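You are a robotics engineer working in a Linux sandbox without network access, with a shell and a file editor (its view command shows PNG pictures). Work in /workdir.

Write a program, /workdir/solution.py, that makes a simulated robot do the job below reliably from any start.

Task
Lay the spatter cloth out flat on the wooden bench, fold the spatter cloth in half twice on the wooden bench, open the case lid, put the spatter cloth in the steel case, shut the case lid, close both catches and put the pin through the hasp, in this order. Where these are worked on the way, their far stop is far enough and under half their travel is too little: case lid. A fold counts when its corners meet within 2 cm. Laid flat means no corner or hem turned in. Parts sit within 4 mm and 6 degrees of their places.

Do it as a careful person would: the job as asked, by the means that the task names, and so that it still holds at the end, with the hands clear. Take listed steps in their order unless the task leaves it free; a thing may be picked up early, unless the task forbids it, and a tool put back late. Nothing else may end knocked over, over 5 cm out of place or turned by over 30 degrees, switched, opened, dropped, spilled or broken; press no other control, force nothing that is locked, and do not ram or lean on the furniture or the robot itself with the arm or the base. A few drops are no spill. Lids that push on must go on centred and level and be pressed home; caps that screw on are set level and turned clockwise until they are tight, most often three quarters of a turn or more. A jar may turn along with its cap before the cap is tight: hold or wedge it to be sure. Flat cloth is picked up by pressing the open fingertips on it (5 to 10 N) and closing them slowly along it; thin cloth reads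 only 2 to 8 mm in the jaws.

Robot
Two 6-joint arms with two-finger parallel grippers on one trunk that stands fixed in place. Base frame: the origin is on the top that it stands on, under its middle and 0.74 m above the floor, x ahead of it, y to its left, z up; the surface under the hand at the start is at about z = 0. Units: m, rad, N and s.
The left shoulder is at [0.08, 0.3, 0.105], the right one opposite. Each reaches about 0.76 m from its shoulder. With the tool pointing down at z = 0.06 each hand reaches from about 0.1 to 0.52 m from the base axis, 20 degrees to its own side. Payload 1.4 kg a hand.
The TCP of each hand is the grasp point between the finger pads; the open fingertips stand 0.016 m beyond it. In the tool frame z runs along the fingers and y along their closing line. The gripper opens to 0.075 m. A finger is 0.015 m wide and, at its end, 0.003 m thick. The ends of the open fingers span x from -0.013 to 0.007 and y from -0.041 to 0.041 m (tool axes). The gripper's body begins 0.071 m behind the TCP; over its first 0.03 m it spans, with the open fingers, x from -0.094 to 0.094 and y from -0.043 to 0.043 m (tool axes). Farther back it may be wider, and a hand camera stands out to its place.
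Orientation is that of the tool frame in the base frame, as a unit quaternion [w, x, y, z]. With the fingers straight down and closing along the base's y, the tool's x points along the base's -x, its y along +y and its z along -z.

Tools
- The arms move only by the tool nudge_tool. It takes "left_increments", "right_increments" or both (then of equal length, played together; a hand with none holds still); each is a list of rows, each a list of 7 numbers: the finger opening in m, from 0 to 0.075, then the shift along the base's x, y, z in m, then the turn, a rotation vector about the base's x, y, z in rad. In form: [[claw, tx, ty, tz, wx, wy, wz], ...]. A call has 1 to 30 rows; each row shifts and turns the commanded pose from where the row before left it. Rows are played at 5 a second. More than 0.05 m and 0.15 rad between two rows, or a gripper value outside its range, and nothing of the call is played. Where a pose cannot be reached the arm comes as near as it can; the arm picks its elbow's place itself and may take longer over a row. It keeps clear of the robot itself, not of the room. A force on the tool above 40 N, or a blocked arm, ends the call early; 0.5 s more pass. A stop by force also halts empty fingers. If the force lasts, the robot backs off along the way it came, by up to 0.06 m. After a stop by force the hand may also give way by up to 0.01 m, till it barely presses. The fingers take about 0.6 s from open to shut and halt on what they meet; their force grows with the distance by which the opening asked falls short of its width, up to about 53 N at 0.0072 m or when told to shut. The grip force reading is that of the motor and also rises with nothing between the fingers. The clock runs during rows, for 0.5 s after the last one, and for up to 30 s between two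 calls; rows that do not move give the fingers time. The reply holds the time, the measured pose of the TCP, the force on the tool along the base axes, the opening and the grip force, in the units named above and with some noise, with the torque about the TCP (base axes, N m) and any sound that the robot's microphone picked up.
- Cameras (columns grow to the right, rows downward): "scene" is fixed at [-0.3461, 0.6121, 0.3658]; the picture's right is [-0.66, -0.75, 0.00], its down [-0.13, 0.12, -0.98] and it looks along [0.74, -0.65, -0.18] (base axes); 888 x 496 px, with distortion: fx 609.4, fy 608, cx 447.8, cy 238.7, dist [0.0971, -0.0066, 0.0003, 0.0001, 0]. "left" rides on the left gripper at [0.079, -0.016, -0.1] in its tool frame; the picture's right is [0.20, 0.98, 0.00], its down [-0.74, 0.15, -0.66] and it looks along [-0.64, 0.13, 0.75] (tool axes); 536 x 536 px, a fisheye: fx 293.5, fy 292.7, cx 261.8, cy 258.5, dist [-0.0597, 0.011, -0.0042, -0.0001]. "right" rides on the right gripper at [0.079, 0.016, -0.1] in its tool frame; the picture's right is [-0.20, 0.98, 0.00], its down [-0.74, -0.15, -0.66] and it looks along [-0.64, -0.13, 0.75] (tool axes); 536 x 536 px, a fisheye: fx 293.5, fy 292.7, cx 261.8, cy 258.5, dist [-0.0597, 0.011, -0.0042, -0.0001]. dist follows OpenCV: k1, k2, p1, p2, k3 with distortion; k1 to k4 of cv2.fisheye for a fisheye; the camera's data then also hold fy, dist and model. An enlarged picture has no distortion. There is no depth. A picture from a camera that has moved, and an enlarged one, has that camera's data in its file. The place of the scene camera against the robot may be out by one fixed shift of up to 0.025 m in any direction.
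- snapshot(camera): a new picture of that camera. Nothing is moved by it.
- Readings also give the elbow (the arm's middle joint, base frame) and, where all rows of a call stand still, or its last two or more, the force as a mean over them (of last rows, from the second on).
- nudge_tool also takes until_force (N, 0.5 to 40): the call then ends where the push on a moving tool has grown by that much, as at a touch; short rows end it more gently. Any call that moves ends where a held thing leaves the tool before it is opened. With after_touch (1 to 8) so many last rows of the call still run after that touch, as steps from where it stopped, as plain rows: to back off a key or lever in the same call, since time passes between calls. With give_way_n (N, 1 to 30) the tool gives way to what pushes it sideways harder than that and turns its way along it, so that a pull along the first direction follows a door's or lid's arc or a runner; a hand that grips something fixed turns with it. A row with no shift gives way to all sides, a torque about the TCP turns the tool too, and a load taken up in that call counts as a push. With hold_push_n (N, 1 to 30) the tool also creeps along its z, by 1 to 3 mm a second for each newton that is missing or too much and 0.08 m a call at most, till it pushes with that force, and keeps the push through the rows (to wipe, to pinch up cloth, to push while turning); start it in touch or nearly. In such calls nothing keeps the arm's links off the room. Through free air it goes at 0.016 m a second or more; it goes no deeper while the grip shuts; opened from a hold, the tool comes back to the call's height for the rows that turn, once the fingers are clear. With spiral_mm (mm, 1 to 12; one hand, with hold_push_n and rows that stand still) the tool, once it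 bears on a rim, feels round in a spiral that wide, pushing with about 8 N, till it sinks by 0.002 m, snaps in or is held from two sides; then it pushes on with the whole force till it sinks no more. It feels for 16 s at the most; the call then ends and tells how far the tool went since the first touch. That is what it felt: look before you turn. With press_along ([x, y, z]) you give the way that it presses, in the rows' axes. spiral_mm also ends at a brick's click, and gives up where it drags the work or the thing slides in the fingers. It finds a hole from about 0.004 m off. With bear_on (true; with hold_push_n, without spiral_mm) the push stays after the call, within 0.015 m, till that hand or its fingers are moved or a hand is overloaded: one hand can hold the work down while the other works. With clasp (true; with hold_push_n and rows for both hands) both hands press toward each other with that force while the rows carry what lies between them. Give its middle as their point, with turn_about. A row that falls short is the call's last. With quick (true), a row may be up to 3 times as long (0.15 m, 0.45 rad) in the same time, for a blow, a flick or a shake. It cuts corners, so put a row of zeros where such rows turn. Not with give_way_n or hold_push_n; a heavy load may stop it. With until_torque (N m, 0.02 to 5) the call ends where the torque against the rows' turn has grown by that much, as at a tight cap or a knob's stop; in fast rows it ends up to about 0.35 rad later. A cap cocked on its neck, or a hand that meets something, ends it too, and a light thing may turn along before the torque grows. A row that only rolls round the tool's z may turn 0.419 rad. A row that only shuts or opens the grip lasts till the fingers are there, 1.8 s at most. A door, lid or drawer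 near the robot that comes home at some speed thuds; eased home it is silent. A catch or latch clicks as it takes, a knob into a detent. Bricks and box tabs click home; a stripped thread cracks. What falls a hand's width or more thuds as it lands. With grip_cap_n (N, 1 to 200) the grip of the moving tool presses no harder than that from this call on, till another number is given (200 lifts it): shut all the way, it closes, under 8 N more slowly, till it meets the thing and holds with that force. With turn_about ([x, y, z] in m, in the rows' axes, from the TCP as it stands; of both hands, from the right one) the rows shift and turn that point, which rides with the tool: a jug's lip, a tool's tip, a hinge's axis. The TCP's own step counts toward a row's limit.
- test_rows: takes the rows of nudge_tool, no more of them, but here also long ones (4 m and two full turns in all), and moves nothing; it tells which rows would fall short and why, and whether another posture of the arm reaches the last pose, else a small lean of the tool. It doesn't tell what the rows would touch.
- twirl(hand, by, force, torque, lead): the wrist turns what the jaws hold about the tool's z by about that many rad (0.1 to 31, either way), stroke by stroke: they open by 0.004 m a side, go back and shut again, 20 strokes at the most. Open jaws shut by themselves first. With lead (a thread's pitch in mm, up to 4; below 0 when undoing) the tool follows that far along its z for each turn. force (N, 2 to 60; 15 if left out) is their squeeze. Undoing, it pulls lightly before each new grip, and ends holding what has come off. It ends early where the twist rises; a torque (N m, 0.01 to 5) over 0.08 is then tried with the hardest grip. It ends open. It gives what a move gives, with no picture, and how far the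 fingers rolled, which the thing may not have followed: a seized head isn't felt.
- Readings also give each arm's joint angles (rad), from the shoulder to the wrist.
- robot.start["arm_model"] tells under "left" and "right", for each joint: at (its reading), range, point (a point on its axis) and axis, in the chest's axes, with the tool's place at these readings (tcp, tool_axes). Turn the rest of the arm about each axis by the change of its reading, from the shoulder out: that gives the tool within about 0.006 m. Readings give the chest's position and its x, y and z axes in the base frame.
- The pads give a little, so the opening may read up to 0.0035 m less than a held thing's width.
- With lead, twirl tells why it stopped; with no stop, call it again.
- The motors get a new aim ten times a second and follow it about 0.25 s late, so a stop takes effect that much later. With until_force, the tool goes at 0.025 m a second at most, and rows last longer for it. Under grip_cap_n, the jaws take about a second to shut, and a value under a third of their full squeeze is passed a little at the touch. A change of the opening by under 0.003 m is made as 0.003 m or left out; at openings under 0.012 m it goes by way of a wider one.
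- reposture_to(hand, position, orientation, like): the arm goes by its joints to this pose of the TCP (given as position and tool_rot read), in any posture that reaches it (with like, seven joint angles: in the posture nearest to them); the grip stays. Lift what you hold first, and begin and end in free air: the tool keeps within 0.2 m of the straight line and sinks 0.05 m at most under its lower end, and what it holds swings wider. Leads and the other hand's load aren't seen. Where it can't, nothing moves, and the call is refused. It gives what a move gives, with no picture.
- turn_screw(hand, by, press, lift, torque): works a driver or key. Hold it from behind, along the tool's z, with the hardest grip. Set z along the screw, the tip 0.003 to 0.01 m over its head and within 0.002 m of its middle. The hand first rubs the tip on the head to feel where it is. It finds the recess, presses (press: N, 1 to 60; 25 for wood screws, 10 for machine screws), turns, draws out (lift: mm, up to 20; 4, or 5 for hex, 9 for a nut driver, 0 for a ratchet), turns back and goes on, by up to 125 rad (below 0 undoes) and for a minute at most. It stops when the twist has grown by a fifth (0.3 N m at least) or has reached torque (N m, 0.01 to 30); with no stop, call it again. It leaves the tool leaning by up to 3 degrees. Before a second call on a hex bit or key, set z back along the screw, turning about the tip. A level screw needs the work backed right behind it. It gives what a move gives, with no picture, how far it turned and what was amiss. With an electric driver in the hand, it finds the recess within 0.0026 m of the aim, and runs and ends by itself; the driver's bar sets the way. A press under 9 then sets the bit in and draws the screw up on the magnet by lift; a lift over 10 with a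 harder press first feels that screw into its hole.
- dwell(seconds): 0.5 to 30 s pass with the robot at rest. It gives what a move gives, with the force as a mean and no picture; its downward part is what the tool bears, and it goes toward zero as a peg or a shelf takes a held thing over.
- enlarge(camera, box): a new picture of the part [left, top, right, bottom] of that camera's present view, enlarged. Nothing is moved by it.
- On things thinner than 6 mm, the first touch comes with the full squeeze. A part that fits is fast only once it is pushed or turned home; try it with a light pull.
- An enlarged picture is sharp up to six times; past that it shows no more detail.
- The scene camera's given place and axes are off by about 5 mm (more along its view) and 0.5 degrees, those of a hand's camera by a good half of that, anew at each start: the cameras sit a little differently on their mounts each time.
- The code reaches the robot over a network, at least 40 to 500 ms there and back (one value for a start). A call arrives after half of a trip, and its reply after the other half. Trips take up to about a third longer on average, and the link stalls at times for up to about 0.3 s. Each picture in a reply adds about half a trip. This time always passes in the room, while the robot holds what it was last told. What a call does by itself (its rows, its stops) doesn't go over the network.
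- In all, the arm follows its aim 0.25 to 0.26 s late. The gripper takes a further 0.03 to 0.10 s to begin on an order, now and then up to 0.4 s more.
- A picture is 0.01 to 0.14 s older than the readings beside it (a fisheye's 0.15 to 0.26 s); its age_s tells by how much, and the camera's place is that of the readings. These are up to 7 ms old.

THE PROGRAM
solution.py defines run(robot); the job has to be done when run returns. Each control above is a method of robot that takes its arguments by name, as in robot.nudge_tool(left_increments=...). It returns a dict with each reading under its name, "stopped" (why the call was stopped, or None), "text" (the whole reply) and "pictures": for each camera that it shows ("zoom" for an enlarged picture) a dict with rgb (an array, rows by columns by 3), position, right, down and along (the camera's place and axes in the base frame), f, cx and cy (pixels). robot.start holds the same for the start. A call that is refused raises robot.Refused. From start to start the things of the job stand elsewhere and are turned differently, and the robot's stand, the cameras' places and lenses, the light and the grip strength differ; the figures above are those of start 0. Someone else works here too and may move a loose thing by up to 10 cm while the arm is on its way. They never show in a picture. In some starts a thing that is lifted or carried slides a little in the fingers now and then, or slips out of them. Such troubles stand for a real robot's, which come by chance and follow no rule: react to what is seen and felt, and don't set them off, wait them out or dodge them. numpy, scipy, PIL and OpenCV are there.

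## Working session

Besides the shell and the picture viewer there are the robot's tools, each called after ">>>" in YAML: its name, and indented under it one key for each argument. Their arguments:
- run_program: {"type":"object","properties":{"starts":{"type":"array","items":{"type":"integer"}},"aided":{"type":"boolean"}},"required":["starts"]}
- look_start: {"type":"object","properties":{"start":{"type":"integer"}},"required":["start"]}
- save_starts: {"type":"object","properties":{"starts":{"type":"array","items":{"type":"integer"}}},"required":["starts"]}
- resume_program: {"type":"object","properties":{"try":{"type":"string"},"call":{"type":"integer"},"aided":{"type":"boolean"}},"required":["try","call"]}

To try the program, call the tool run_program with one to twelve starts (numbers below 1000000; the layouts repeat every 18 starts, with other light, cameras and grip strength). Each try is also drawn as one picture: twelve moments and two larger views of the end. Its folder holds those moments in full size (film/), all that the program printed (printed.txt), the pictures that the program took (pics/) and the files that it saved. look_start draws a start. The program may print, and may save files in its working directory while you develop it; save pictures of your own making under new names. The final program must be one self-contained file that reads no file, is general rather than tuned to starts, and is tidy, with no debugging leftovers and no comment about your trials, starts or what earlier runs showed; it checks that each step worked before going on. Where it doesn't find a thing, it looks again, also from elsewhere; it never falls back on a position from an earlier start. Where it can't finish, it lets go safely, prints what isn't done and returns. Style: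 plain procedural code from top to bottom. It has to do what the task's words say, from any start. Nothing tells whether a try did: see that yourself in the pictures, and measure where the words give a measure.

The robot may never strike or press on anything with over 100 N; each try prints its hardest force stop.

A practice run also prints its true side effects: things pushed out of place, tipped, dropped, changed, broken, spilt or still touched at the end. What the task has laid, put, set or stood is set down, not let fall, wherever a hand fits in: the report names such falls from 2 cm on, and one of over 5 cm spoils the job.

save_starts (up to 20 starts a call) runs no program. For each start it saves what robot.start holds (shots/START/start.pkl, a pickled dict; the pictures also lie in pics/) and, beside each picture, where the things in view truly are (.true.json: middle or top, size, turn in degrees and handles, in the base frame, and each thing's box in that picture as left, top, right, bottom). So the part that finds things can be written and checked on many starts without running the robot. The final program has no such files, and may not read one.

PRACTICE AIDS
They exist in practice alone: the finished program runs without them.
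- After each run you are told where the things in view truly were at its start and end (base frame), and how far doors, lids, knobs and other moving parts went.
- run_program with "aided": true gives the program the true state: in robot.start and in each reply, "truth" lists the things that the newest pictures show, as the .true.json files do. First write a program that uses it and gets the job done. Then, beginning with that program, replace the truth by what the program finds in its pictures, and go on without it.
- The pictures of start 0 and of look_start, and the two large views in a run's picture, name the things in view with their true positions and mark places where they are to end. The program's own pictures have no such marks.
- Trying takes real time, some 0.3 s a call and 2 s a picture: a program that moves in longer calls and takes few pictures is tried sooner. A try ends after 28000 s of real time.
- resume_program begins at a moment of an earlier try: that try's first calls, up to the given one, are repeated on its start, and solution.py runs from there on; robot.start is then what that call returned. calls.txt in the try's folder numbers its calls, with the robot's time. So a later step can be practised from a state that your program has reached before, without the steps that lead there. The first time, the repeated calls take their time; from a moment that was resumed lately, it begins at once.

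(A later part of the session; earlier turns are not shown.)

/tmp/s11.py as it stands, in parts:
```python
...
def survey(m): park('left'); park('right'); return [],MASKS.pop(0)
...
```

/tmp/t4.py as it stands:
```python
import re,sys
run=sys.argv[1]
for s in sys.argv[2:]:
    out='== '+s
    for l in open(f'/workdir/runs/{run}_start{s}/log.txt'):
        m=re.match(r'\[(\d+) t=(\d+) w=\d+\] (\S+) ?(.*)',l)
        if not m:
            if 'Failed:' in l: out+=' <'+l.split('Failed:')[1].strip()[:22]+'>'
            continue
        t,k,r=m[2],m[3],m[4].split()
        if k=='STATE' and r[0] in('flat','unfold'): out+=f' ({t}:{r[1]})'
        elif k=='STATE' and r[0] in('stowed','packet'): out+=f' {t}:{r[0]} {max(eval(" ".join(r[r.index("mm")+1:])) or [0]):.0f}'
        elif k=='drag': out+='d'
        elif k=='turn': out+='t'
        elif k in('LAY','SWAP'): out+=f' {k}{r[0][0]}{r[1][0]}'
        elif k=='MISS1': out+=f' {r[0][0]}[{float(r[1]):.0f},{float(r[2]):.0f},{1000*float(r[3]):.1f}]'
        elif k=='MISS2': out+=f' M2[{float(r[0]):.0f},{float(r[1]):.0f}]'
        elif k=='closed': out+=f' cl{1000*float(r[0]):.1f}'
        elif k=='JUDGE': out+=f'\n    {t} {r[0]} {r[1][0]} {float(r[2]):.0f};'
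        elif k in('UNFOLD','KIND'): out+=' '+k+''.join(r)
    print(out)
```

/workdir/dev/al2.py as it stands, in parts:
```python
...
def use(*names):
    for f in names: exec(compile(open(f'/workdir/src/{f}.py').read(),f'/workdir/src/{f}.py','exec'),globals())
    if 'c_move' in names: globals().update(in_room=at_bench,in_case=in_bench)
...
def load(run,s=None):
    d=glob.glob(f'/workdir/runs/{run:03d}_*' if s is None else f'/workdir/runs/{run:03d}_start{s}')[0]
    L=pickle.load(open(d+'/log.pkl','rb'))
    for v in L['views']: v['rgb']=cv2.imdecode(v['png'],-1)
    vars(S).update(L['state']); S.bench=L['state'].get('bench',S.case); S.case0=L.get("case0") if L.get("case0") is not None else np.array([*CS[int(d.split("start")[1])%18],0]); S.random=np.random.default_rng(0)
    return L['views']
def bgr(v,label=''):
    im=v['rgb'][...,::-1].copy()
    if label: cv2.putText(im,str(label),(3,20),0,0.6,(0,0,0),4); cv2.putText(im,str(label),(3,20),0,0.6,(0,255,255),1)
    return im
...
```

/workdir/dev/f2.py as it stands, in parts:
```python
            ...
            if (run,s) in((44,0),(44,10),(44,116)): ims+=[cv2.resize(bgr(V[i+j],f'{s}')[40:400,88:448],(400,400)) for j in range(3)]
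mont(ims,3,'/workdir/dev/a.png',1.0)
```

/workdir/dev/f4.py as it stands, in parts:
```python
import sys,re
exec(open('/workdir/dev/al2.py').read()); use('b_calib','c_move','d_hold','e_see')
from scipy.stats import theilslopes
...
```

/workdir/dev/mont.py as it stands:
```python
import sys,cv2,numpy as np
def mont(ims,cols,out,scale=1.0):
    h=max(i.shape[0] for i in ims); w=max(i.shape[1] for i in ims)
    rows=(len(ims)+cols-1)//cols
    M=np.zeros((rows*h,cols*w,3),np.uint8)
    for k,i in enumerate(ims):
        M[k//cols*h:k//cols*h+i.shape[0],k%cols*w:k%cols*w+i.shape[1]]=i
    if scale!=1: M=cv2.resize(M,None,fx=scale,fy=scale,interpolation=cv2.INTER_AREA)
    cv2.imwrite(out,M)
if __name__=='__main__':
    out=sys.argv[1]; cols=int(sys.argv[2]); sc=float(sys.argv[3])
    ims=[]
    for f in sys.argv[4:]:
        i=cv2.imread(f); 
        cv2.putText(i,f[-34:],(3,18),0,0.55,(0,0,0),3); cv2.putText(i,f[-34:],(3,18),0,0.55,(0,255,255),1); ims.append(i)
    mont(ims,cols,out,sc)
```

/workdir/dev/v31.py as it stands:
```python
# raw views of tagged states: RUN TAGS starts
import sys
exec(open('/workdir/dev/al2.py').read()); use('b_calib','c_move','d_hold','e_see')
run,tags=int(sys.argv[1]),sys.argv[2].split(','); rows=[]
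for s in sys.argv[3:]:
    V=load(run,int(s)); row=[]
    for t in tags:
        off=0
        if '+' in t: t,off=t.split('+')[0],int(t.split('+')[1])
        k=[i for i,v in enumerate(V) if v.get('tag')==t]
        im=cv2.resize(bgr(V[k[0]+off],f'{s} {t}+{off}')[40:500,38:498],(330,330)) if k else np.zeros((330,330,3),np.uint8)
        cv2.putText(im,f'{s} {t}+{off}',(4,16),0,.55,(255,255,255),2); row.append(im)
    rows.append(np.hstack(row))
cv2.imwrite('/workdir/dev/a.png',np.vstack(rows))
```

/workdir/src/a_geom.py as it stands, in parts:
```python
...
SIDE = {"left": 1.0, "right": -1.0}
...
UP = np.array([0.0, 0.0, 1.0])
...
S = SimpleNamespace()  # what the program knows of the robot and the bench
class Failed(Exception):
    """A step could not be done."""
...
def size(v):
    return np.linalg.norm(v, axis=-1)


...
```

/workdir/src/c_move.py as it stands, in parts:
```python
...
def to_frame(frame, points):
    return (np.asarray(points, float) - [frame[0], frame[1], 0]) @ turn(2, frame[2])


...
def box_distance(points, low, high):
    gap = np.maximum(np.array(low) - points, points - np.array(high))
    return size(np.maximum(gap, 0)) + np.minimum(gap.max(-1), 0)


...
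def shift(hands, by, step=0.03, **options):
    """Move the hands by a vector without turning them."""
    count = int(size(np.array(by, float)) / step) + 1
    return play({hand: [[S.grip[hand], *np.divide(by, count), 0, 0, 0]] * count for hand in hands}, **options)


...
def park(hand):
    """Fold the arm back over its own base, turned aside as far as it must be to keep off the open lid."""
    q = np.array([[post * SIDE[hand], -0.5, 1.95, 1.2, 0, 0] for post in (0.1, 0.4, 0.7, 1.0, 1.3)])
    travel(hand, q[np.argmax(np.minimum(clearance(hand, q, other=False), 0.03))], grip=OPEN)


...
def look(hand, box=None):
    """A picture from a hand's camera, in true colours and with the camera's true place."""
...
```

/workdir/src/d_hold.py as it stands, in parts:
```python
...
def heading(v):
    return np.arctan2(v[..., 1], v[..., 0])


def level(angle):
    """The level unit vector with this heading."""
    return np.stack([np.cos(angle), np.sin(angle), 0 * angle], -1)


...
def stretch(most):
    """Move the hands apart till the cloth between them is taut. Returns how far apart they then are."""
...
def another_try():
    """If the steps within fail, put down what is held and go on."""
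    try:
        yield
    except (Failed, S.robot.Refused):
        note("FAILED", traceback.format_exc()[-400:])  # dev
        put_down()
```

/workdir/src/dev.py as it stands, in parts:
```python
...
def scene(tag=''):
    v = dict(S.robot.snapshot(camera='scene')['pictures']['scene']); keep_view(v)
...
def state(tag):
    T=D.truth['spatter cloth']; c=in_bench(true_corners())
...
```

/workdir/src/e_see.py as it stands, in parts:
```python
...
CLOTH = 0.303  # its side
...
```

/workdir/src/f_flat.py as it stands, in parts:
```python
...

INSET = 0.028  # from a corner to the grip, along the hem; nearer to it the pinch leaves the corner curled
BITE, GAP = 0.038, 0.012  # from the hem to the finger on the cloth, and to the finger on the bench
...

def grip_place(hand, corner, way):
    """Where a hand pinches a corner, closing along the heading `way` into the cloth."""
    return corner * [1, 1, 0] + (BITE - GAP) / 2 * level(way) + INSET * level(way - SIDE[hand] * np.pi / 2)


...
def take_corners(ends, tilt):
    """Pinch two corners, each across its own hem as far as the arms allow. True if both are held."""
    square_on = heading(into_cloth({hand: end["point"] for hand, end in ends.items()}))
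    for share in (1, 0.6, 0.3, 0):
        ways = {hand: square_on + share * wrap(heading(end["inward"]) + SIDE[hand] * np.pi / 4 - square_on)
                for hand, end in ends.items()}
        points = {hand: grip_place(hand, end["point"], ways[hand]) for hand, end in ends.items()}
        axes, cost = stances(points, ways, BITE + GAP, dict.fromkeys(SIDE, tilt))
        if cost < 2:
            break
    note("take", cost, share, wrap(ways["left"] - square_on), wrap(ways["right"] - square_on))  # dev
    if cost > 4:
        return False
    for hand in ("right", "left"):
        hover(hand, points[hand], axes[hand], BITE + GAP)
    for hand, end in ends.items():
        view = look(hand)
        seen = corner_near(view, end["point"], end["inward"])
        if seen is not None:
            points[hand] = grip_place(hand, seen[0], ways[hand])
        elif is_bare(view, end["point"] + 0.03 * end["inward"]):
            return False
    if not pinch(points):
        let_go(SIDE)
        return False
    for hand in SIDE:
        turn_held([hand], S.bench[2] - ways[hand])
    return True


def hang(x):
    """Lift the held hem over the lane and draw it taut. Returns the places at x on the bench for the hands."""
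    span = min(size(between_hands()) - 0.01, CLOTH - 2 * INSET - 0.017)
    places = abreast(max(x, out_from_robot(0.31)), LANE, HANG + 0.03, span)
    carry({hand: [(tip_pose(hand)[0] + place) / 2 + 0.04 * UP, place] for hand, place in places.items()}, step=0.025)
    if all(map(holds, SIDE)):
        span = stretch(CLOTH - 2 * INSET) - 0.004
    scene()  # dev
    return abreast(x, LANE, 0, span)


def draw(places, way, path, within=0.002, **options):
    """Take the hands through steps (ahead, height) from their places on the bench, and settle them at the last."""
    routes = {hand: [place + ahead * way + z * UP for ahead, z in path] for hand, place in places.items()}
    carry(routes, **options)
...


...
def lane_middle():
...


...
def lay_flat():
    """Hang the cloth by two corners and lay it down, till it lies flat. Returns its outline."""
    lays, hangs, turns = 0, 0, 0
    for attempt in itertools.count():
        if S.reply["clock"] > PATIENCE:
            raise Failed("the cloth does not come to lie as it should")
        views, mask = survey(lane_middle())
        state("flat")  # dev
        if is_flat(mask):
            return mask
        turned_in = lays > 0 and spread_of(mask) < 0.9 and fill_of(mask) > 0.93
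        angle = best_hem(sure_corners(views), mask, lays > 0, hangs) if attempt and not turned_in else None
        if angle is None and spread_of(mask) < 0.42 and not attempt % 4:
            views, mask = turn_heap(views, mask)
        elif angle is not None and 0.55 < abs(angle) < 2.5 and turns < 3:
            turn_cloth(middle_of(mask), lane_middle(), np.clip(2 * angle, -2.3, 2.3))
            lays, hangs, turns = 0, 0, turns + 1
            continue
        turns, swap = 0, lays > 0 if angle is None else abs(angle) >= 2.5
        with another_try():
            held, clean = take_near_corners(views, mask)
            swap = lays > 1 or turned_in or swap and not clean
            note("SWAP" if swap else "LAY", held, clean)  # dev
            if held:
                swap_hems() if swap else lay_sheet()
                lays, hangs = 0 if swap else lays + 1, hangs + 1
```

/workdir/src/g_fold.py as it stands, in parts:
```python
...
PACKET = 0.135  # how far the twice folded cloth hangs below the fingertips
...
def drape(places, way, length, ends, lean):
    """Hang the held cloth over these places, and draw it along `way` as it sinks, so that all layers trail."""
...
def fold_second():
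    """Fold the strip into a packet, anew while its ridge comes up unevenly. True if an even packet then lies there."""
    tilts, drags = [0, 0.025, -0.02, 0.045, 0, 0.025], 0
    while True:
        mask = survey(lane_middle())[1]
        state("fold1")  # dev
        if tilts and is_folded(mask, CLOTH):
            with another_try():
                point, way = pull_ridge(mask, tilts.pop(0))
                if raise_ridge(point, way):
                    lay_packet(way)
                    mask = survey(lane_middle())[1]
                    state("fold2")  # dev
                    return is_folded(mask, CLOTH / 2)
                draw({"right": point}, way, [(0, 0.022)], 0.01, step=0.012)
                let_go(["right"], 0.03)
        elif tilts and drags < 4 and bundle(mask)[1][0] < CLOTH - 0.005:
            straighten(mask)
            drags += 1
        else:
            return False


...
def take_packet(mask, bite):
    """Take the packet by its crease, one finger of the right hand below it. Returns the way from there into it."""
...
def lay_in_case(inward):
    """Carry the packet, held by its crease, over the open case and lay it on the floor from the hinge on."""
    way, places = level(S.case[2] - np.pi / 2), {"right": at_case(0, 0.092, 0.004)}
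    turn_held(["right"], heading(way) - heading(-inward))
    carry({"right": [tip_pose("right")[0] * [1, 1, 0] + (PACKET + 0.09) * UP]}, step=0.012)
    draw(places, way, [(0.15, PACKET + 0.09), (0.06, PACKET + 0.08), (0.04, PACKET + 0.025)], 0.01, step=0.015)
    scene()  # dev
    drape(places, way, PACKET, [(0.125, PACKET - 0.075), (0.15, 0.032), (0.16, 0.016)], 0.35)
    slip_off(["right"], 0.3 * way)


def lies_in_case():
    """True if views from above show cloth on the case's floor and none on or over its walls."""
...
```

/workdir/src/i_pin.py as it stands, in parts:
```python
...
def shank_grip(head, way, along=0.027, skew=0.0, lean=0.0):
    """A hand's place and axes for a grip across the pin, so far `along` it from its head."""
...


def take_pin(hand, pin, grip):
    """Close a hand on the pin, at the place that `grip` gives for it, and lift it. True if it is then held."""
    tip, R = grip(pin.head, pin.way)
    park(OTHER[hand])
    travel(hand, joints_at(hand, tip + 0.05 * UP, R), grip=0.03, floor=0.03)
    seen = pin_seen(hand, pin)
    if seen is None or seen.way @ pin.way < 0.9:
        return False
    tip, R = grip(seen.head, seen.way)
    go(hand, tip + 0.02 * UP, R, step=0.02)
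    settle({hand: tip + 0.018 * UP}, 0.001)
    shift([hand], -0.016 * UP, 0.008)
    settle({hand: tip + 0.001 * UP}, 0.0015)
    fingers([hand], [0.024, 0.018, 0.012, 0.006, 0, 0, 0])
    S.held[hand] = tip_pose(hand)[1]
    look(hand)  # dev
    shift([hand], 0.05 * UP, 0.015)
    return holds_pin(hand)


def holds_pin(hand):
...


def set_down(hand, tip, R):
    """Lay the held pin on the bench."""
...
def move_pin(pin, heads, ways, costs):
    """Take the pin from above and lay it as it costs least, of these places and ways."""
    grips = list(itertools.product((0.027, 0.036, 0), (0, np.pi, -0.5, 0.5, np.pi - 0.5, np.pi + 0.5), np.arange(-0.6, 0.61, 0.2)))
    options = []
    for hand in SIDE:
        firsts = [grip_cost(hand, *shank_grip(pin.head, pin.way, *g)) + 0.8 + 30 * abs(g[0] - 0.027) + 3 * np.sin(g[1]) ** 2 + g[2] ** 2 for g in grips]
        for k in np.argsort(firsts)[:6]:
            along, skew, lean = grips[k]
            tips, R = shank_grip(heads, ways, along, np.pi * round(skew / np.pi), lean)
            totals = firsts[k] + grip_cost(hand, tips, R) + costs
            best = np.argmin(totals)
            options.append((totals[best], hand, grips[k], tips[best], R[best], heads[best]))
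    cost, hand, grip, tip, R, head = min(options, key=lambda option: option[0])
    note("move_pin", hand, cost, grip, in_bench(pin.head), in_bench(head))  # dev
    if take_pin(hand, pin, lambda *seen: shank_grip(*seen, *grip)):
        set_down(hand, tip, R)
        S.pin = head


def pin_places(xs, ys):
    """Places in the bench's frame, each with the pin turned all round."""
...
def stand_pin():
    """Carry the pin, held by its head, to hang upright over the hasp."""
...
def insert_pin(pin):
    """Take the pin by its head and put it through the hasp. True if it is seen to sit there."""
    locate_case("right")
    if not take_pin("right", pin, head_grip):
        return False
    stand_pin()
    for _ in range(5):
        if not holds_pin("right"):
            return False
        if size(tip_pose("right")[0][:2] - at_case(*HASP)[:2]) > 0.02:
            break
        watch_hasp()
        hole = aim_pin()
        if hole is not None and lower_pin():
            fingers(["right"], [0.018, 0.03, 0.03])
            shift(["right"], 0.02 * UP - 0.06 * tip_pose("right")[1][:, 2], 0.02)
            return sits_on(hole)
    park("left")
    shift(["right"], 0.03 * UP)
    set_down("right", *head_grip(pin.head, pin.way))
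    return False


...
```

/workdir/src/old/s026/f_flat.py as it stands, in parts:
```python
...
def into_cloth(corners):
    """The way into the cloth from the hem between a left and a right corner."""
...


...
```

```bash
cd /workdir; cat > /tmp/k2.py <<'E'
import re,glob,numpy as np,sys
np.set_printoptions(linewidth=200,suppress=True)
for d in sorted(glob.glob('/workdir/runs/04[5-7]_start*')):
    L=open(d+'/log.txt').read().split('\n')
    st=[(m[1],np.array(eval(m[4])),i,float(m[3])) for i,m in ((i,re.search(r'\] STATE (\w+) (\S+) (\S+) (\S+) pairs mm (\S+)',l)) for i,l in enumerate(L)) if m]
    ks=[i for i,x in enumerate(st) if x[0]=='stowed']
    for k in ks[:1]:
        j=max(i for i in range(k) if st[i][0]=='packet')
        print(d[14:])
        for n,c,i,top in st[j:k+1]:
            if n in('near','round'): continue
            sp=np.linalg.norm(c[:,None]-c,axis=2).max()
            print(f'   {n:8s} {1000*sp:4.0f} top {1000*top:3.0f} mean {(1000*c.mean(0)).round()} ',*[(1000*(x-c.mean(0))).round().astype(int) for x in c])
E
python3 /tmp/k2.py
```

```text
045_start109
   packet     21 top  31 mean [  45. -269.    3.]  [-3  1  0] [-2  3  3] [11 -7 -2] [-7  3 -1]
   closed     21 top  31 mean [  45. -270.    3.]  [-3  1  0] [-2  3  3] [11 -7 -2] [-7  4 -1]
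   hang       46 top 174 mean [71. 92. 27.]  [-2 13 -7] [ 2 15 21] [  4 -24  -4] [-3 -3 -9]
   draped     19 top  39 mean [72. 58.  7.]  [-4  4 -1] [0 7 3] [  8 -10  -2] [-4  1 -2]
   stowed     19 top  35 mean [72. 58.  7.]  [-4  4 -1] [0 7 3] [  8 -10  -2] [-4  1 -2]
045_start16
   packet     19 top  20 mean [  46. -258.    3.]  [-1  3  1] [-3  5  4] [ 9 -9 -2] [-5  1 -2]
   closed     19 top  21 mean [  46. -258.    3.]  [-1  3  1] [-3  5  4] [ 9 -9 -2] [-5  2 -2]
   hang       36 top 172 mean [66. 92. 26.]  [ 2  9 -7] [-2 12 19] [  5 -13  -5] [-5 -8 -7]
   draped     37 top  37 mean [66. 58.  8.]  [ 3 12  1] [-11 -22   3] [ 7  2 -2] [ 1  7 -1]
   stowed     37 top  29 mean [66. 58.  8.]  [ 3 12  1] [-11 -22   3] [ 7  2 -2] [ 1  8 -1]
046_start0
   packet     18 top  24 mean [   9. -280.    3.]  [-2  3  0] [0 2 4] [ 7 -8 -2] [-6  5 -2]
   closed     18 top  31 mean [   7. -277.    3.]  [-2  2  1] [0 2 4] [ 8 -8 -2] [-5  5 -2]
   hang       38 top 162 mean [68. 54. 14.]  [ -3 -11  -2] [ -8 -15  -4] [ 2 20  7] [ 9  6 -1]
   draped     37 top  39 mean [53. 66.  6.]  [-1 -2 -1] [ -4 -18  -1] [-1 19  0] [6 2 1]
   stowed     37 top  38 mean [53. 66.  6.]  [-1 -2 -1] [ -4 -18  -1] [-1 19  0] [6 2 1]
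046_start120
   packet     14 top  19 mean [ -42. -279.    3.]  [ 0  2 -1] [1 2 3] [ 5 -6 -2] [-7  2 -1]
   closed     14 top  25 mean [ -42. -278.    3.]  [ 0  2 -1] [1 2 3] [ 5 -7 -2] [-7  1 -2]
   hang       47 top 153 mean [78. 66.  8.]  [-11  -8  -3] [-16 -14  -3] [16 19  8] [10  4 -1]
   draped     41 top  36 mean [59. 62.  6.]  [5 1 0] [-19 -18   0] [ 6 15  0] [7 2 2]
   stowed     41 top  36 mean [58. 62.  6.]  [5 1 0] [-19 -18   0] [ 5 15  0] [8 2 2]
046_start16
   packet     12 top  15 mean [  54. -282.    4.]  [ 0  2 -2] [ 2 -1  6] [ 3 -4 -2] [-7  2 -2]
   closed     12 top  29 mean [  54. -283.    3.]  [ 0  2 -1] [2 0 5] [ 3 -3 -2] [-7  3 -1]
   hang       42 top 164 mean [73. 71. 19.]  [-7 -2 -4] [ -3 -17 -10] [ 1 17 14] [10  1 -1]
   draped     23 top  47 mean [48. 85.  7.]  [2 3 0] [ -5 -10  -2] [-3 13  1] [ 5 -6  1]
   stowed     23 top  37 mean [48. 85.  6.]  [2 3 1] [ -5 -10  -1] [-2 13  1] [ 5 -6  1]
046_start4
   packet     12 top  17 mean [ -48. -280.    3.]  [-1  3  0] [-1  2  2] [ 5 -7 -2] [-4  1 -2]
   closed     12 top  22 mean [ -48. -280.    3.]  [-1  3  0] [-1  2  2] [ 5 -7 -2] [-4  1 -2]
   hang       67 top 164 mean [78. 68. 20.]  [-10 -12  -7] [-23 -21  -8] [22 25 12] [11  6  2]
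   draped     40 top  41 mean [54. 70. 16.]  [ 6 -1 -1] [-21 -12 -10] [ 6 12  8] [ 8 -1  3]
   stowed     40 top  41 mean [54. 70. 15.]  [ 6 -1 -1] [-21 -12 -10] [ 6 12  7] [ 8 -1  3]
047_start198
   packet     33 top  20 mean [  -1. -287.    2.]  [ 5  8 -2] [6 6 4] [10 -3 -2] [-22 -10   0]
   closed     33 top  20 mean [  -1. -288.    2.]  [ 5  8 -2] [6 5 4] [10 -3 -2] [-22 -10   0]
   hang       43 top 168 mean [71. 92. 21.]  [11 16 -2] [ 2 16  3] [ -2 -25  -4] [-12  -6   4]
   draped     33 top  37 mean [66. 51. 14.]  [12  5  3] [ 6 11 12] [ -6 -12  -8] [-11  -5  -8]
   stowed     33 top  33 mean [66. 52. 14.]  [12  5  4] [ 6 11 12] [ -6 -12  -8] [-11  -6  -8]
047_start199
   packet     14 top  18 mean [  48. -277.    3.]  [ 0  3 -2] [1 1 4] [ 5 -7 -2] [-5  3 -2]
   closed     14 top  26 mean [  48. -276.    3.]  [ 0  4 -2] [1 2 4] [ 5 -7 -2] [-5  3 -2]
   hang       22 top 175 mean [77. 96. 25.]  [ 0 -3 -2] [ 0 12  4] [  4 -10   2] [-3  0 -5]
   draped     14 top  41 mean [78. 56.  7.]  [ 1  5 -1] [0 4 6] [ 2 -7 -2] [-4 -1 -2]
   stowed     14 top  30 mean [78. 56.  7.]  [ 1  5 -1] [0 4 6] [ 2 -7 -2] [-4 -1 -2]
047_start201
   packet     12 top  16 mean [   4. -278.    3.]  [0 3 0] [0 3 3] [ 5 -5 -2] [-6  1 -1]
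   closed     12 top  21 mean [   4. -278.    3.]  [0 3 0] [0 3 3] [ 5 -5 -2] [-6  1 -1]
   hang       30 top 172 mean [74. 97. 20.]  [ 5 11 -1] [-4 11  3] [  5 -17   0] [-5 -6 -2]
   draped     16 top  39 mean [78. 53.  7.]  [4 3 0] [-5  6  3] [ 4 -7 -2] [-3  0 -2]
   stowed     17 top  30 mean [77. 54.  7.]  [3 2 0] [-4  6  3] [ 4 -8 -2] [-2 -1 -2]
047_start202
   packet     12 top  19 mean [ -53. -279.    5.]  [0 3 0] [2 0 6] [ 5 -5 -4] [-6  0 -3]
   closed     12 top  23 mean [ -53. -279.    5.]  [0 3 0] [2 0 6] [ 5 -5 -4] [-6  0 -3]
   hang       38 top 168 mean [76. 90. 19.]  [ 4  5 -2] [ 1 18  5] [ -3 -18  -5] [-3 -4  2]
   draped     17 top  38 mean [83. 59.  8.]  [-1  5  0] [-4  4  6] [ 6 -6 -3] [ 0 -3 -2]
   stowed     17 top  27 mean [83. 59.  8.]  [-1  5  0] [-4  4  6] [ 6 -6 -3] [ 0 -3 -2]
047_start204
   packet     30 top  25 mean [ -49. -283.   12.]  [3 5 9] [ 1  4 13] [ 12  -7 -11] [-16  -1 -11]
   closed     28 top  27 mean [ -50. -283.   11.]  [3 4 9] [ 1  4 12] [ 13  -7 -10] [-16  -2 -10]
   hang       60 top 172 mean [64. 83. 30.]  [12  7  0] [ 9 25  3] [-18 -28  -3] [-4 -5  2]
   draped     28 top  49 mean [64. 46. 17.]  [10  6  0] [9 6 6] [ -8 -10   3] [-12  -2 -10]
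   stowed     28 top  30 mean [64. 47. 16.]  [10  6 -1] [10  7  6] [ -9 -10   4] [-12  -3 -10]
047_start205
   packet     14 top  18 mean [ -38. -280.    3.]  [2 3 1] [-3  3  4] [ 5 -7 -2] [-4  1 -2]
   closed     14 top  22 mean [ -38. -280.    3.]  [2 3 1] [-3  3  4] [ 5 -7 -2] [-4  1 -2]
   hang       49 top 172 mean [66. 82. 22.]  [ 9  7 -2] [-7 26 -1] [  3 -22   2] [ -6 -11  -1]
   draped     35 top  39 mean [65. 63.  6.]  [4 6 0] [-10  11   2] [  8 -19  -1] [-2  2 -1]
   stowed     36 top  35 mean [65. 64.  6.]  [4 7 0] [-10  11   2] [  8 -20  -1] [-2  1 -1]
047_start206
   packet     15 top  20 mean [  58. -283.    6.]  [-3 -1 -4] [1 4 3] [3 4 5] [-2 -6 -5]
   closed     13 top  30 mean [  58. -280.    6.]  [-3  0 -4] [2 3 3] [3 3 5] [-1 -5 -5]
   hang       31 top 162 mean [66. 78. 15.]  [ -2 -10   0] [ 1  7 -2] [ 9 12  7] [ -9 -10  -6]
   draped     18 top  43 mean [74. 48. 10.]  [-4  3 -3] [-2  5  5] [ 9 -1  4] [-5 -8 -5]
   stowed     18 top  26 mean [73. 48. 10.]  [-3  3 -3] [-1  5  4] [9 0 4] [-4 -8 -5]
047_start210
   packet     11 top  15 mean [ -42. -276.    3.]  [1 5 0] [-1  2  3] [ 4 -6 -2] [-3 -1 -1]
   closed     10 top  21 mean [ -42. -276.    3.]  [1 4 0] [-1  2  3] [ 4 -5 -2] [-3  0 -1]
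   hang       35 top 164 mean [76. 90. 15.]  [ 6  7 -1] [ 6 16  7] [ -1 -12  -4] [-10 -13  -3]
   draped     26 top  38 mean [62. 50.  6.]  [ 5  9 -1] [ 4 11  2] [ -3 -14  -1] [-5 -7 -1]
   stowed     26 top  37 mean [62. 50.  6.]  [ 5  9 -1] [ 4 11  2] [ -3 -14  -1] [-5 -7 -1]
047_start211
   packet     19 top  24 mean [   1. -282.    3.]  [-1  3  0] [0 2 3] [ 8 -9 -2] [-8  3 -2]
   closed     19 top  28 mean [   1. -282.    3.]  [-1  3 -1] [0 3 3] [ 8 -9 -2] [-8  3 -2]
   hang       23 top 168 mean [70. 98. 23.]  [ 1  8 -3] [-1 10  6] [  4 -11  -2] [-4 -6 -3]
   draped     17 top  45 mean [72. 62.  7.]  [-2  6 -1] [0 4 3] [  6 -10  -2] [-6  1 -2]
   stowed     16 top  26 mean [72. 63.  7.]  [-2  5 -1] [0 4 3] [ 6 -9 -2] [-6  0 -2]
047_start215
   packet     12 top  14 mean [  64. -279.    3.]  [-2  3  0] [-1  0  3] [ 5 -7 -2] [-3  3 -2]
   closed     12 top  18 mean [  64. -279.    3.]  [-2  3  0] [-1  0  3] [ 5 -7 -2] [-3  3 -2]
   hang       40 top 182 mean [74. 88. 36.]  [ 1  6 -3] [ 6 20 10] [ -4 -17  -2] [-5 -9 -6]
   draped     15 top  50 mean [62. 68.  7.]  [-1  5  0] [2 2 3] [  1 -10  -2] [-2  2 -2]
   stowed     15 top  49 mean [62. 68.  7.]  [-1  5  0] [2 2 3] [  2 -10  -2] [-2  2 -2]
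```

```bash
cd /workdir; cat > /tmp/k3.py <<'E'
import sys
exec(open('/workdir/dev/al2.py').read()); use('b_calib','c_move','d_hold','e_see')
run=int(sys.argv[1]); rows=[]
for s in sys.argv[2:]:
    V=load(run,int(s)); 
    k=[i for i,v in enumerate(V) if v.get('tag')=='stowed'][0]
    h=max(i for i in range(k) if V[i].get('tag')=='hang')
    row=[]
    for i in (h,h+1,k-1,k):
        im=cv2.resize(bgr(V[i],f'{s}')[20:480,38:498],(400,400)); cv2.putText(im,f'{s} {i-h}',(4,16),0,.55,(255,255,255),2); row.append(im)
    rows.append(np.hstack(row))
cv2.imwrite('/workdir/dev/a.png',np.vstack(rows))
E
python3 /tmp/k3.py 47 205 210 199
```

```text
(no output)
```

View /workdir/dev/a.png

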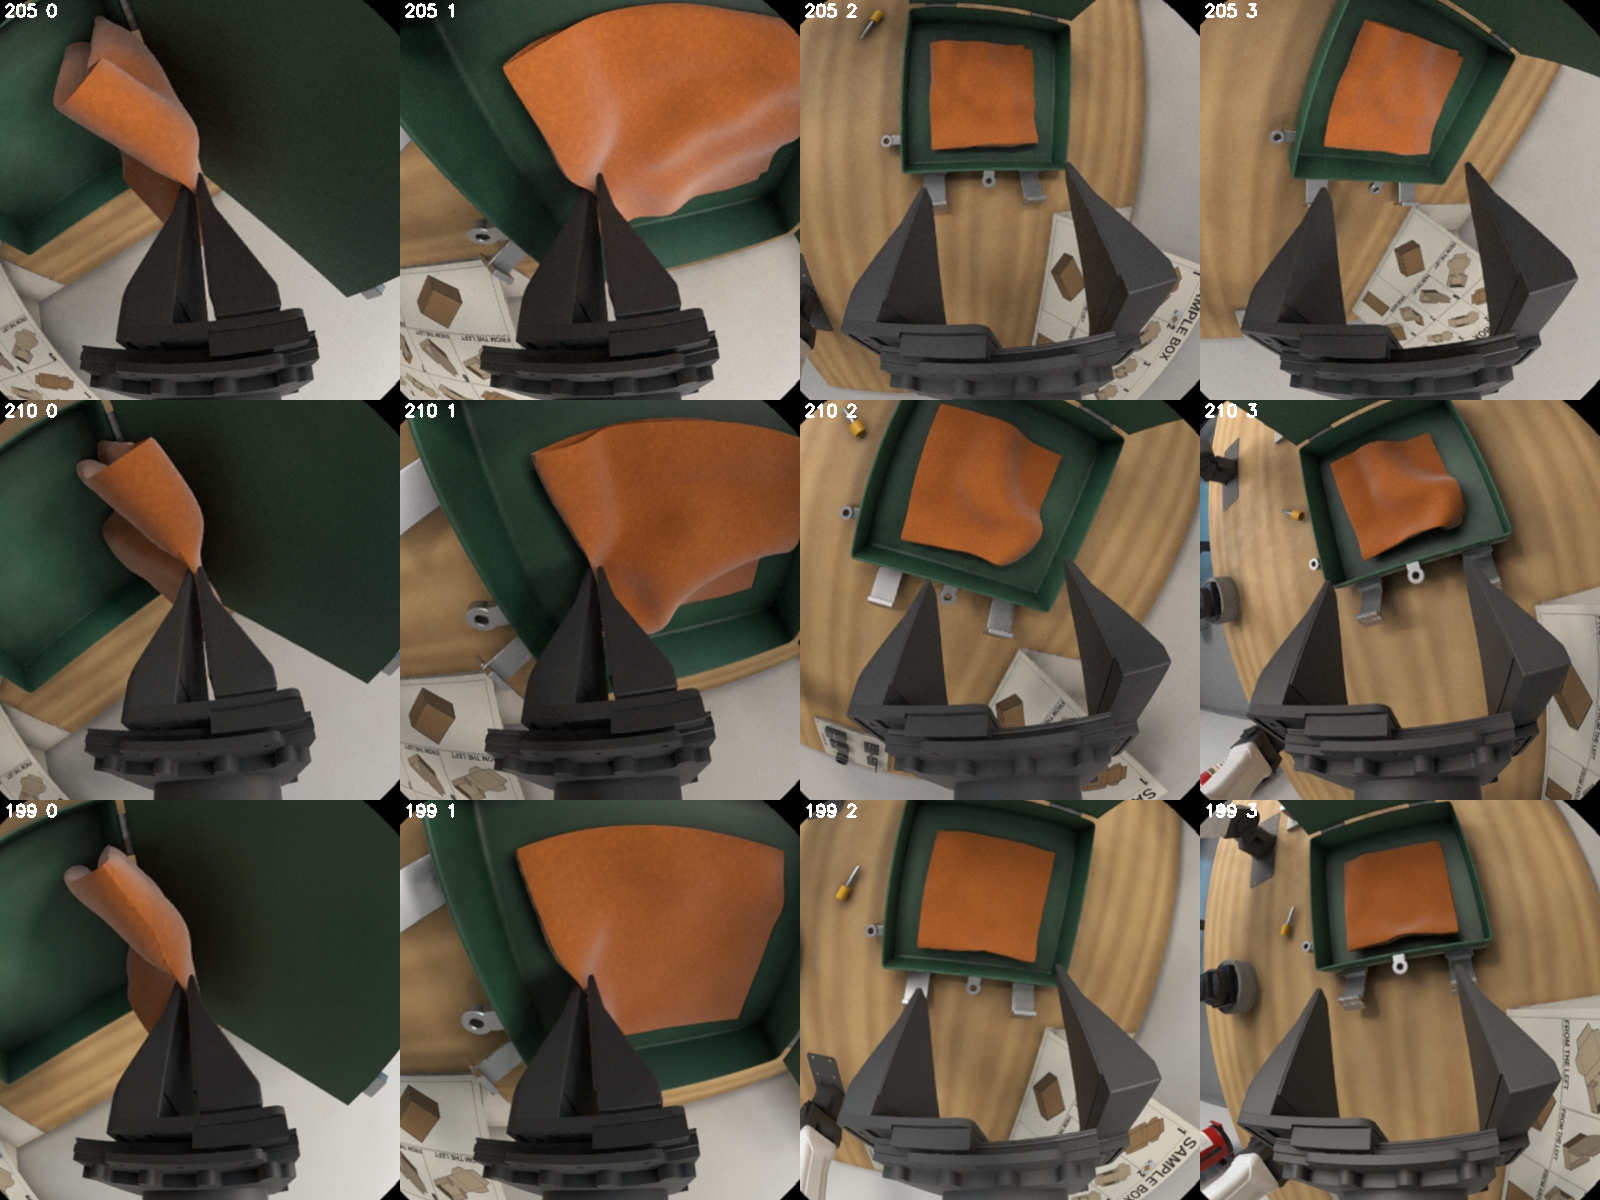

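```bash
cd /workdir; for s in 207; do echo == $s; grep -v -E "^\[[0-9]+ t=[0-9]+ w=[0-9]+\]     |  view |pin[? ]|carry " runs/050_start$s/log.txt | grep -v "^  " | cut -c1-200 | sed -n 8,60p; done; python3 /tmp/t4.py 047 207;  python3 dev/v31.py 50 turned,near,near+1 207 202
```

```text
== 207
[55 t=104 w=181] flat? 0.3226 [0.178,0.1957,0.065,0.2365] [0.2247,0.2572]
[55 t=104 w=181] ends 0.1811 c0:3 2.82 0.01237 c3:3 2.077 0.02067
[55 t=104 w=181] drag left -0.0447 [-0.1467,-0.2795,0.0] [-0.1817,-0.199,0.0] right -0.04732 [-0.0731,-0.4284,0.0] [-0.1669,-0.461,0.0]
[98 t=178 w=310] STATE near 0.48 0.036 [[-0.193,-0.178,0.001],[0.025,-0.221,0.002],[-0.189,-0.384,0.003],[-0.2,-0.464,0.001]] pairs mm [222.0,81.0,286.0,269.0,206.0,331.0]
[98 t=178 w=310] flat? 0.4761 [0.2193,0.2861,0.0706,0.2994] [0.3075,0.3285]
[98 t=178 w=310] ends 0.2893 c0:0 1.915 0.01242 c3:3 2.468 0.02563
[98 t=178 w=310] take 0.1476 1 -0.1004 -0.1475
[101 t=191 w=326] corner_near 23.01 [-0.0007,-0.0014,0.0]
[102 t=191 w=328] corner_near 11.1 [-0.0017,-0.0013,0.0]
[112 t=210 w=389] pinched left 0.0022
[113 t=210 w=393] pinched right 0
[124 t=236 w=443] STATE near 0.49 0.035 [[-0.192,-0.177,0.001],[0.023,-0.223,0.002],[-0.194,-0.386,0.003],[-0.208,-0.462,0.001]] pairs mm [220.0,77.0,285.0,271.0,209.0,332.0]
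[124 t=236 w=443] flat? 0.497 [0.2162,0.2854,0.073,0.2984] [0.3071,0.3282]
[124 t=236 w=443] ends 0.2872 c0:1 4.5 1 c3:2 2.451 0.02484
[124 t=236 w=443] drag left -0.1114 [-0.1762,-0.1918,0.0] [-0.2069,-0.199,0.0] right 0.08766 [-0.1909,-0.4515,0.0] [-0.1909,-0.461,0.0]
[161 t=300 w=564] STATE near 0.5 0.035 [[-0.213,-0.185,0.001],[0.023,-0.223,0.002],[-0.194,-0.386,0.003],[-0.208,-0.462,0.001]] pairs mm [239.0,77.0,277.0,271.0,202.0,332.0]
[161 t=300 w=564] flat? 0.5052 [0.2371,0.2761,0.0718,0.2986] [0.302,0.3289]
[161 t=300 w=565] ends 0.2794 c0:2 1.874 0.01269 c3:2 2.21 0.04489
[161 t=300 w=565] take 0.3996 1 -0.06028 -0.1886
[164 t=310 w=575] corner_near 11.53 [-0.0025,-0.0004,0.0]
[165 t=310 w=577] corner_near 11.54 [-0.0025,-0.0001,0.0]
[175 t=328 w=629] pinched left 0.0022
[176 t=328 w=631] pinched right 0.0014
[176 t=328 w=631] LAY True True
[178 t=335 w=647] span 0.2008 pull 0.1395
[179 t=336 w=650] span 0.2052 pull 1.84
[180 t=338 w=653] span 0.213 pull 1.232
[181 t=339 w=657] span 0.2189 pull 1.783
[182 t=340 w=660] span 0.2257 pull 1.862
[183 t=342 w=664] span 0.2318 pull 1.768
[202 t=378 w=732] STATE flat 0.69 0.034 [[-0.229,-0.175,0.001],[0.062,-0.261,0.001],[-0.071,-0.507,0.001],[-0.212,-0.386,0.001]] pairs mm [303.0,186.0,212.0,280.0,368.0,301.0]
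[202 t=378 w=732] flat? 0.6764 [0.2977,0.3016,0.1424,0.2768] [0.3677,0.342]
[202 t=378 w=733] hem 6.504 1.866 c1:1 c0:2
[202 t=378 w=733] hem 7.277 -0.05175 c0:2 c3:92
[202 t=378 w=733] hem 7.643 -2.664 c2:4 c1:1
[202 t=378 w=733] hem 8.067 -2.758 c2:44 c1:1
[202 t=378 w=733] hem 11.93 -0.06881 c0:2 c3:4
[202 t=378 w=733] hem 13.92 -1.367 c3:92 c2:4
[202 t=378 w=733] hem 15.07 -1.509 c3:92 c2:44
[202 t=378 w=733] hem 16.74 -0.8912 c3:4 c2:4
[202 t=378 w=733] hem 17.05 -0.01022 c3:4 c3:92
[202 t=378 w=733] hem 17.85 -1.07 c3:4 c2:44
[202 t=378 w=733] flat? 0.6764 [0.2977,0.3016,0.1424,0.2768] [0.3677,0.342]
[202 t=378 w=733] ends 0.3054 c0:2 2.211 0.01402 c3:92 4.013 0.01423
[202 t=378 w=734] drag left 0.01993 [-0.1673,-0.2032,0.0] [-0.1437,-0.2032,0.0] right 0.02922 [-0.1515,-0.4482,0.0] [-0.1279,-0.4482,0.0]
[224 t=425 w=803] STATE near 0.69 0.034 [[-0.227,-0.174,0.001],[0.062,-0.261,0.001],[-0.07,-0.507,0.001],[-0.209,-0.389,0.001]] pairs mm [302.0,182.0,216.0,279.0,368.0,300.0]
[224 t=425 w=803] flat? 0.6762 [0.2983,0.3055,0.1303,0.2764] [0.3682,0.3342]
[224 t=425 w=803] ends 0.3099 c0:1 4.5 1 c3:95 3.605 0.00905
[224 t=425 w=804] drag left -0.08304 [-0.2122,-0.1898,0.0] [-0.2122,-0.199,0.0] right 0.03761 [-0.1819,-0.471,-0.0] [-0.1869,-0.461,0.0]
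Traceback (most recent call last):
RuntimeError: time

== 207 (146:0.27)tddd LAYTT (574:0.78)ddd SWAPTF (839:0.43)dddd LAYTT (1108:0.63)d
```

```bash
cd /workdir; for r in 040 041 042 043 044 045 046; do for s in 9 117; do [ -f runs/${r}_start$s/log.txt ] && (echo -n "$r "; python3 /tmp/t4.py $r $s | head -1 | cut -c1-200); done; done; cat /tmp/v2.py
```

```text
042 == 117 KIND{'tilt':0.0,'push':7} (65:0.27)td LAYTT (215:0.72)d LAYTT (343:0.67)t (372:0.56)t (409:0.52)d LAYTT (538:0.98)d LAYTT
046 == 117 KIND[] (62:0.27)td LAYTT (223:0.79)ddd SWAPTF (459:0.56) LAYTT (524:1) l[-2,256,2.6] r[-7,260,2.2] l[2,188,2.6] r[5,202,2.2]
exec(open('/workdir/dev/al2.py').read()); use('b_calib','c_move','d_hold','e_see')
rows=[]
for s,n0 in ((108,2),(6,2),(116,3),(117,1),(10,2)):
    V=load(46,s); k=[i for i,v in enumerate(V) if v.get('tag') in('flat','near','turned','unfold')]
    fl=[i for i in k if V[i]['tag'] in('flat',)]
    k=[i for i in k if i>=fl[n0]][:6]; row=[]
    for i in k:
        vs=[V[j] for j in range(i-3,i+1) if 'survey' in V[j]['where'] and V[j]['call']>V[i]['call']-8]
        v=max(vs,key=lambda v:-abs(v['axes'][2,2]+1)*0+(sample(v,unhidden(v)*(orangeness(v)>.5),map_points()[::4,::4])).sum())
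        row.append(cv2.resize(topview(v,label=f"{s} {V[i]['tag']}",s=s,box=(-.33,.16,-.57,-.11)),(290,300)))
    row+= [row[0]*0]*(6-len(row)); rows.append(np.hstack(row))
cv2.imwrite('/workdir/dev/a.png',np.vstack(rows))
```

View /workdir/dev/a.png

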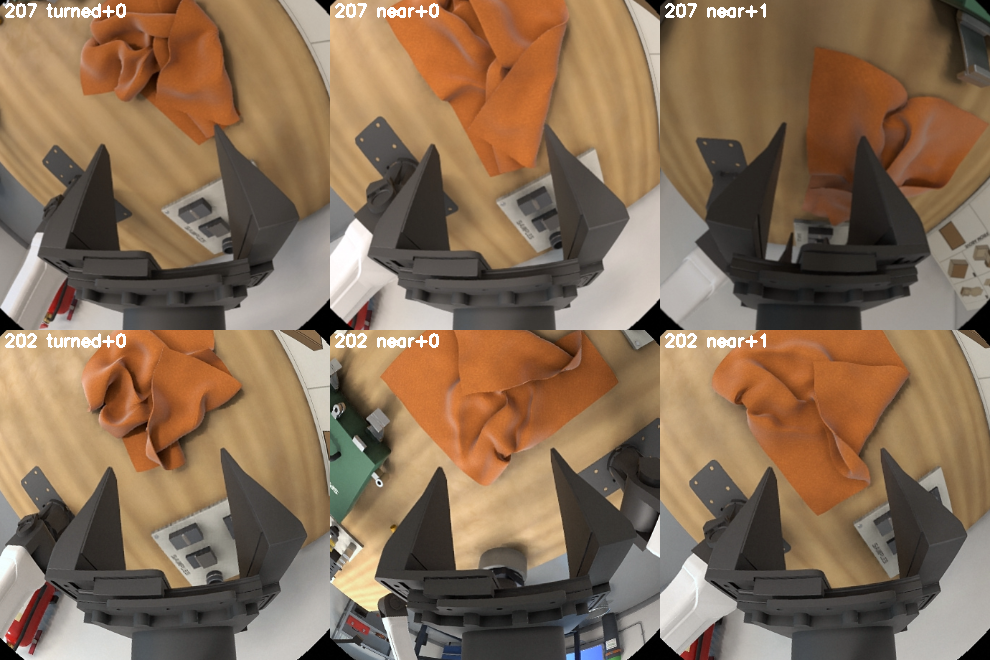

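```bash
cd /workdir; mkdir -p src/old/r050 && cp src/[a-iz]_*.py src/old/r050/ && python3 - <<'E'
import re
def sub(f,a,b):
    s=open(f).read(); assert s.count(a)==1,(f,a,s.count(a)); open(f,'w').write(s.replace(a,b))
f='src/f_flat.py'
sub(f,'''def grip_place(hand, corner, way):
    """Where a hand pinches a corner, closing along the heading `way` into the cloth."""
    return corner * [1, 1, 0] + (BITE - GAP) / 2 * level(way) + INSET * level(way - SIDE[hand] * np.pi / 2)''',
'''def grip_place(hand, corner, way, inset=INSET):
    """Where a hand pinches a corner, closing along the heading `way` into the cloth."""
    return corner * [1, 1, 0] + (BITE - GAP) / 2 * level(way) + inset * level(way - SIDE[hand] * np.pi / 2)''')
sub(f,'''    square_on = heading(into_cloth({hand: end["point"] for hand, end in ends.items()}))
''','''    square_on = heading(into_cloth({hand: end["point"] for hand, end in ends.items()}))
    S.inset = np.clip((size(ends["left"]["point"] - ends["right"]["point"]) - 0.205) / 2, 0.018, INSET)
''')
sub(f,'grip_place(hand, end["point"], ways[hand]) for','grip_place(hand, end["point"], ways[hand], S.inset) for')
sub(f,'grip_place(hand, seen[0], ways[hand])','grip_place(hand, seen[0], ways[hand], S.inset)')
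sub(f,'CLOTH - 2 * INSET - 0.017','CLOTH - 2 * S.inset - 0.017')
sub(f,'stretch(CLOTH - 2 * INSET)','stretch(CLOTH - 2 * S.inset)')
sub(f,'''INSET = 0.028  # from a corner to the grip, along the hem; nearer to it the pinch leaves the corner curled''','''INSET = 0.028  # from a corner to the grip, along the hem, if the hands have room; a nearer pinch curls the corner''')
f='src/g_fold.py'
sub(f,'''    draw(places, way, [(0.15, PACKET + 0.09), (0.06, PACKET + 0.08), (0.04, PACKET + 0.025)], 0.01, step=0.015)
    scene()  # dev
    drape(places, way, PACKET, [(0.125, PACKET - 0.075), (0.15, 0.032), (0.16, 0.016)], 0.35)''',
'''    path = [(0.15, PACKET + 0.09), (0.06, PACKET + 0.08), (0.04, PACKET + 0.025), (0.002, PACKET + 0.023)]
    draw(places, way, path, 0.01, step=0.015)
    scene()  # dev
    drape(places, way, PACKET - 0.008, [(0.125, PACKET - 0.078), (0.15, 0.032), (0.161, 0.016)], 0.35)''')
sub(f,'''        mask = survey(lane_middle())[1]
        state("packet")  # dev
        with another_try():
            lay_in_case(take_packet(mask, bite))
            if lies_in_case():''','''        with another_try():
            mask = survey(lane_middle())[1]
            state("packet")  # dev
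            lay_in_case(take_packet(mask, bite))
        with another_try():
            park("left")
            if lies_in_case():''')
f='src/i_pin.py'
sub(f,'''def take_pin(hand, pin, grip):
    """Close a hand on the pin, at the place that `grip` gives for it, and lift it. True if it is then held."""''',
'''def take_pin(hand, pin, grip):
    """Close a hand on the pin, at the place that `grip` gives for it. True if it is then held."""''')
sub(f,'''    look(hand)  # dev
    shift([hand], 0.05 * UP, 0.015)
    return holds_pin(hand)''','''    look(hand)  # dev
    return holds_pin(hand)''')
sub(f,'''    if take_pin(hand, pin, lambda *seen: shank_grip(*seen, *grip)):
        set_down(hand, tip, R)
        S.pin = head''','''    take_pin(hand, pin, lambda *seen: shank_grip(*seen, *grip))
    if box_distance(to_frame(S.case, pin.head), [-0.13, -0.21, -1], [0.13, 0, 1]) < 0:  # out from under the catches
        shift([hand], 0.005 * UP - 0.025 * level(S.case[2] + np.pi / 2), 0.01)
    shift([hand], 0.05 * UP, 0.015)
    set_down(hand, tip, R)
    S.pin = head''')
sub(f,'''    """Close a hand on the pin, at the place that `grip` gives for it. True if it is then held."""''','''    """Close a hand on the pin, at the place that `grip` gives for it."""''')
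sub(f,'''    if seen is None or seen.way @ pin.way < 0.9:
        return False
''','''    if seen is None or seen.way @ pin.way < 0.9:
        raise Failed("the pin has been moved")
''')
sub(f,'''    look(hand)  # dev
    return holds_pin(hand)''','''    look(hand)  # dev
    if not holds_pin(hand):
        raise Failed("the pin was missed")''')
sub(f,'''    if not take_pin("right", pin, head_grip):
        return False
    stand_pin()''','''    take_pin("right", pin, head_grip)
    shift(["right"], 0.05 * UP, 0.015)
    stand_pin()''')
E
grep -n "S.inset" src/*.py | grep -v "^src/x"; cat dev/mk.py; sed -n 1,40p /tmp/g.py
```

```text
src/f_flat.py:135:    S.inset = np.clip((size(ends["left"]["point"] - ends["right"]["point"]) - 0.205) / 2, 0.018, INSET)
src/f_flat.py:139:        points = {hand: grip_place(hand, end["point"], ways[hand], S.inset) for hand, end in ends.items()}
src/f_flat.py:152:            points[hand] = grip_place(hand, seen[0], ways[hand], S.inset)
src/f_flat.py:165:    span = min(size(between_hands()) - 0.01, CLOTH - 2 * S.inset - 0.017)
src/f_flat.py:169:        span = stretch(CLOTH - 2 * S.inset) - 0.004
# mk.py [experiment [RUN]] : dev build (with the saved states of that run, for resumes) ; mk.py final : the plain program
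import sys,pickle,glob,re,zlib,base64
src=''.join(open(f).read() for f in sorted(glob.glob('/workdir/src/[a-z]_*.py')))
if sys.argv[1:]==['final']:
    src=''.join(l for l in src.splitlines(True) if not l.rstrip().endswith('# dev'))
else:
    src+=open('/workdir/src/dev.py').read()
    if len(sys.argv)>1: src+=open(f'/workdir/src/{sys.argv[1]}.py').read()
    saved={}
    for run in sys.argv[2:]:
        for d in glob.glob(f'/workdir/runs/{int(run):03d}_*'):
            L=pickle.load(open(d+'/log.pkl','rb')); s=int(re.search(r'start(\d+)',d).group(1))
            v=[v for v in L['views'] if v.get('model')=='fisheye']
            sc=[u['position'] for u in L['views'] if not u.get('hand')]
            if 'case0' not in L:
                import numpy as np
                L['case0']=np.array({0:(.37,.095),3:(.37,.045),4:(.42,.095),6:(.42,.095),10:(.42,.095),7:(.42,.045),12:(.42,.045),8:(.32,.145),16:(.32,.145),9:(.37,.095),13:(.37,.145),17:(.32,.195)}.get(s%18,(.32,.095))+(0,)); L['state']=dict(errors=L['state']['errors'],bench=L['state']['case'])
            if v: saved[s]=dict(scene=sc[0] if sc else saved.get(s,{}).get('scene',[9,9,9]),state=L['state'],case0=L['case0'],q=[u['q'].round(4).tolist() for u in v]+saved.get(s,{}).get('q',[]))
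    if saved: src+=f"\nSAVED={base64.b64encode(zlib.compress(pickle.dumps(saved)))!r}\n"
open('/workdir/solution.py','w').write(src)
exec(open('/workdir/dev/fake.py').read().split("if __name__")[0])
exec(compile(open('/workdir/solution.py').read(),'/workdir/solution.py','exec')); os.chdir('/tmp')
import re
cal=pickle.load(open('/workdir/dev/cal2.pkl','rb'))
for n in map(int,sys.argv[2:]):
    TXT.clear(); f=Fake(n); f.truth.append(dict(name='steel case',top=[*CS[n],0],yaw=0)); D.case0=None; robot=Proxy(f); begin(robot); D.start=n
    S.case=S.bench=np.array([*CS[n],0.]); S.errors={h:np.array(cal[n if n in cal else 0][h]) for h in SIDE}
    for h in SIDE: park(h)
    S.near={h:near_edge(h) for h in SIDE}
    t=time.time()
    try: exec(open(sys.argv[1]).read())
    except Exception: traceback.print_exc()
    print(n,'sim',round(f.t),'cpu',round(time.time()-t))
    for l in TXT:
        if '    ' not in l[:32] and not re.search('view|span|pinched|corner_near|bottom|STATE|pin\\?',l): print(re.sub(r'^\[[^]]*\]','',l)[:150])
```

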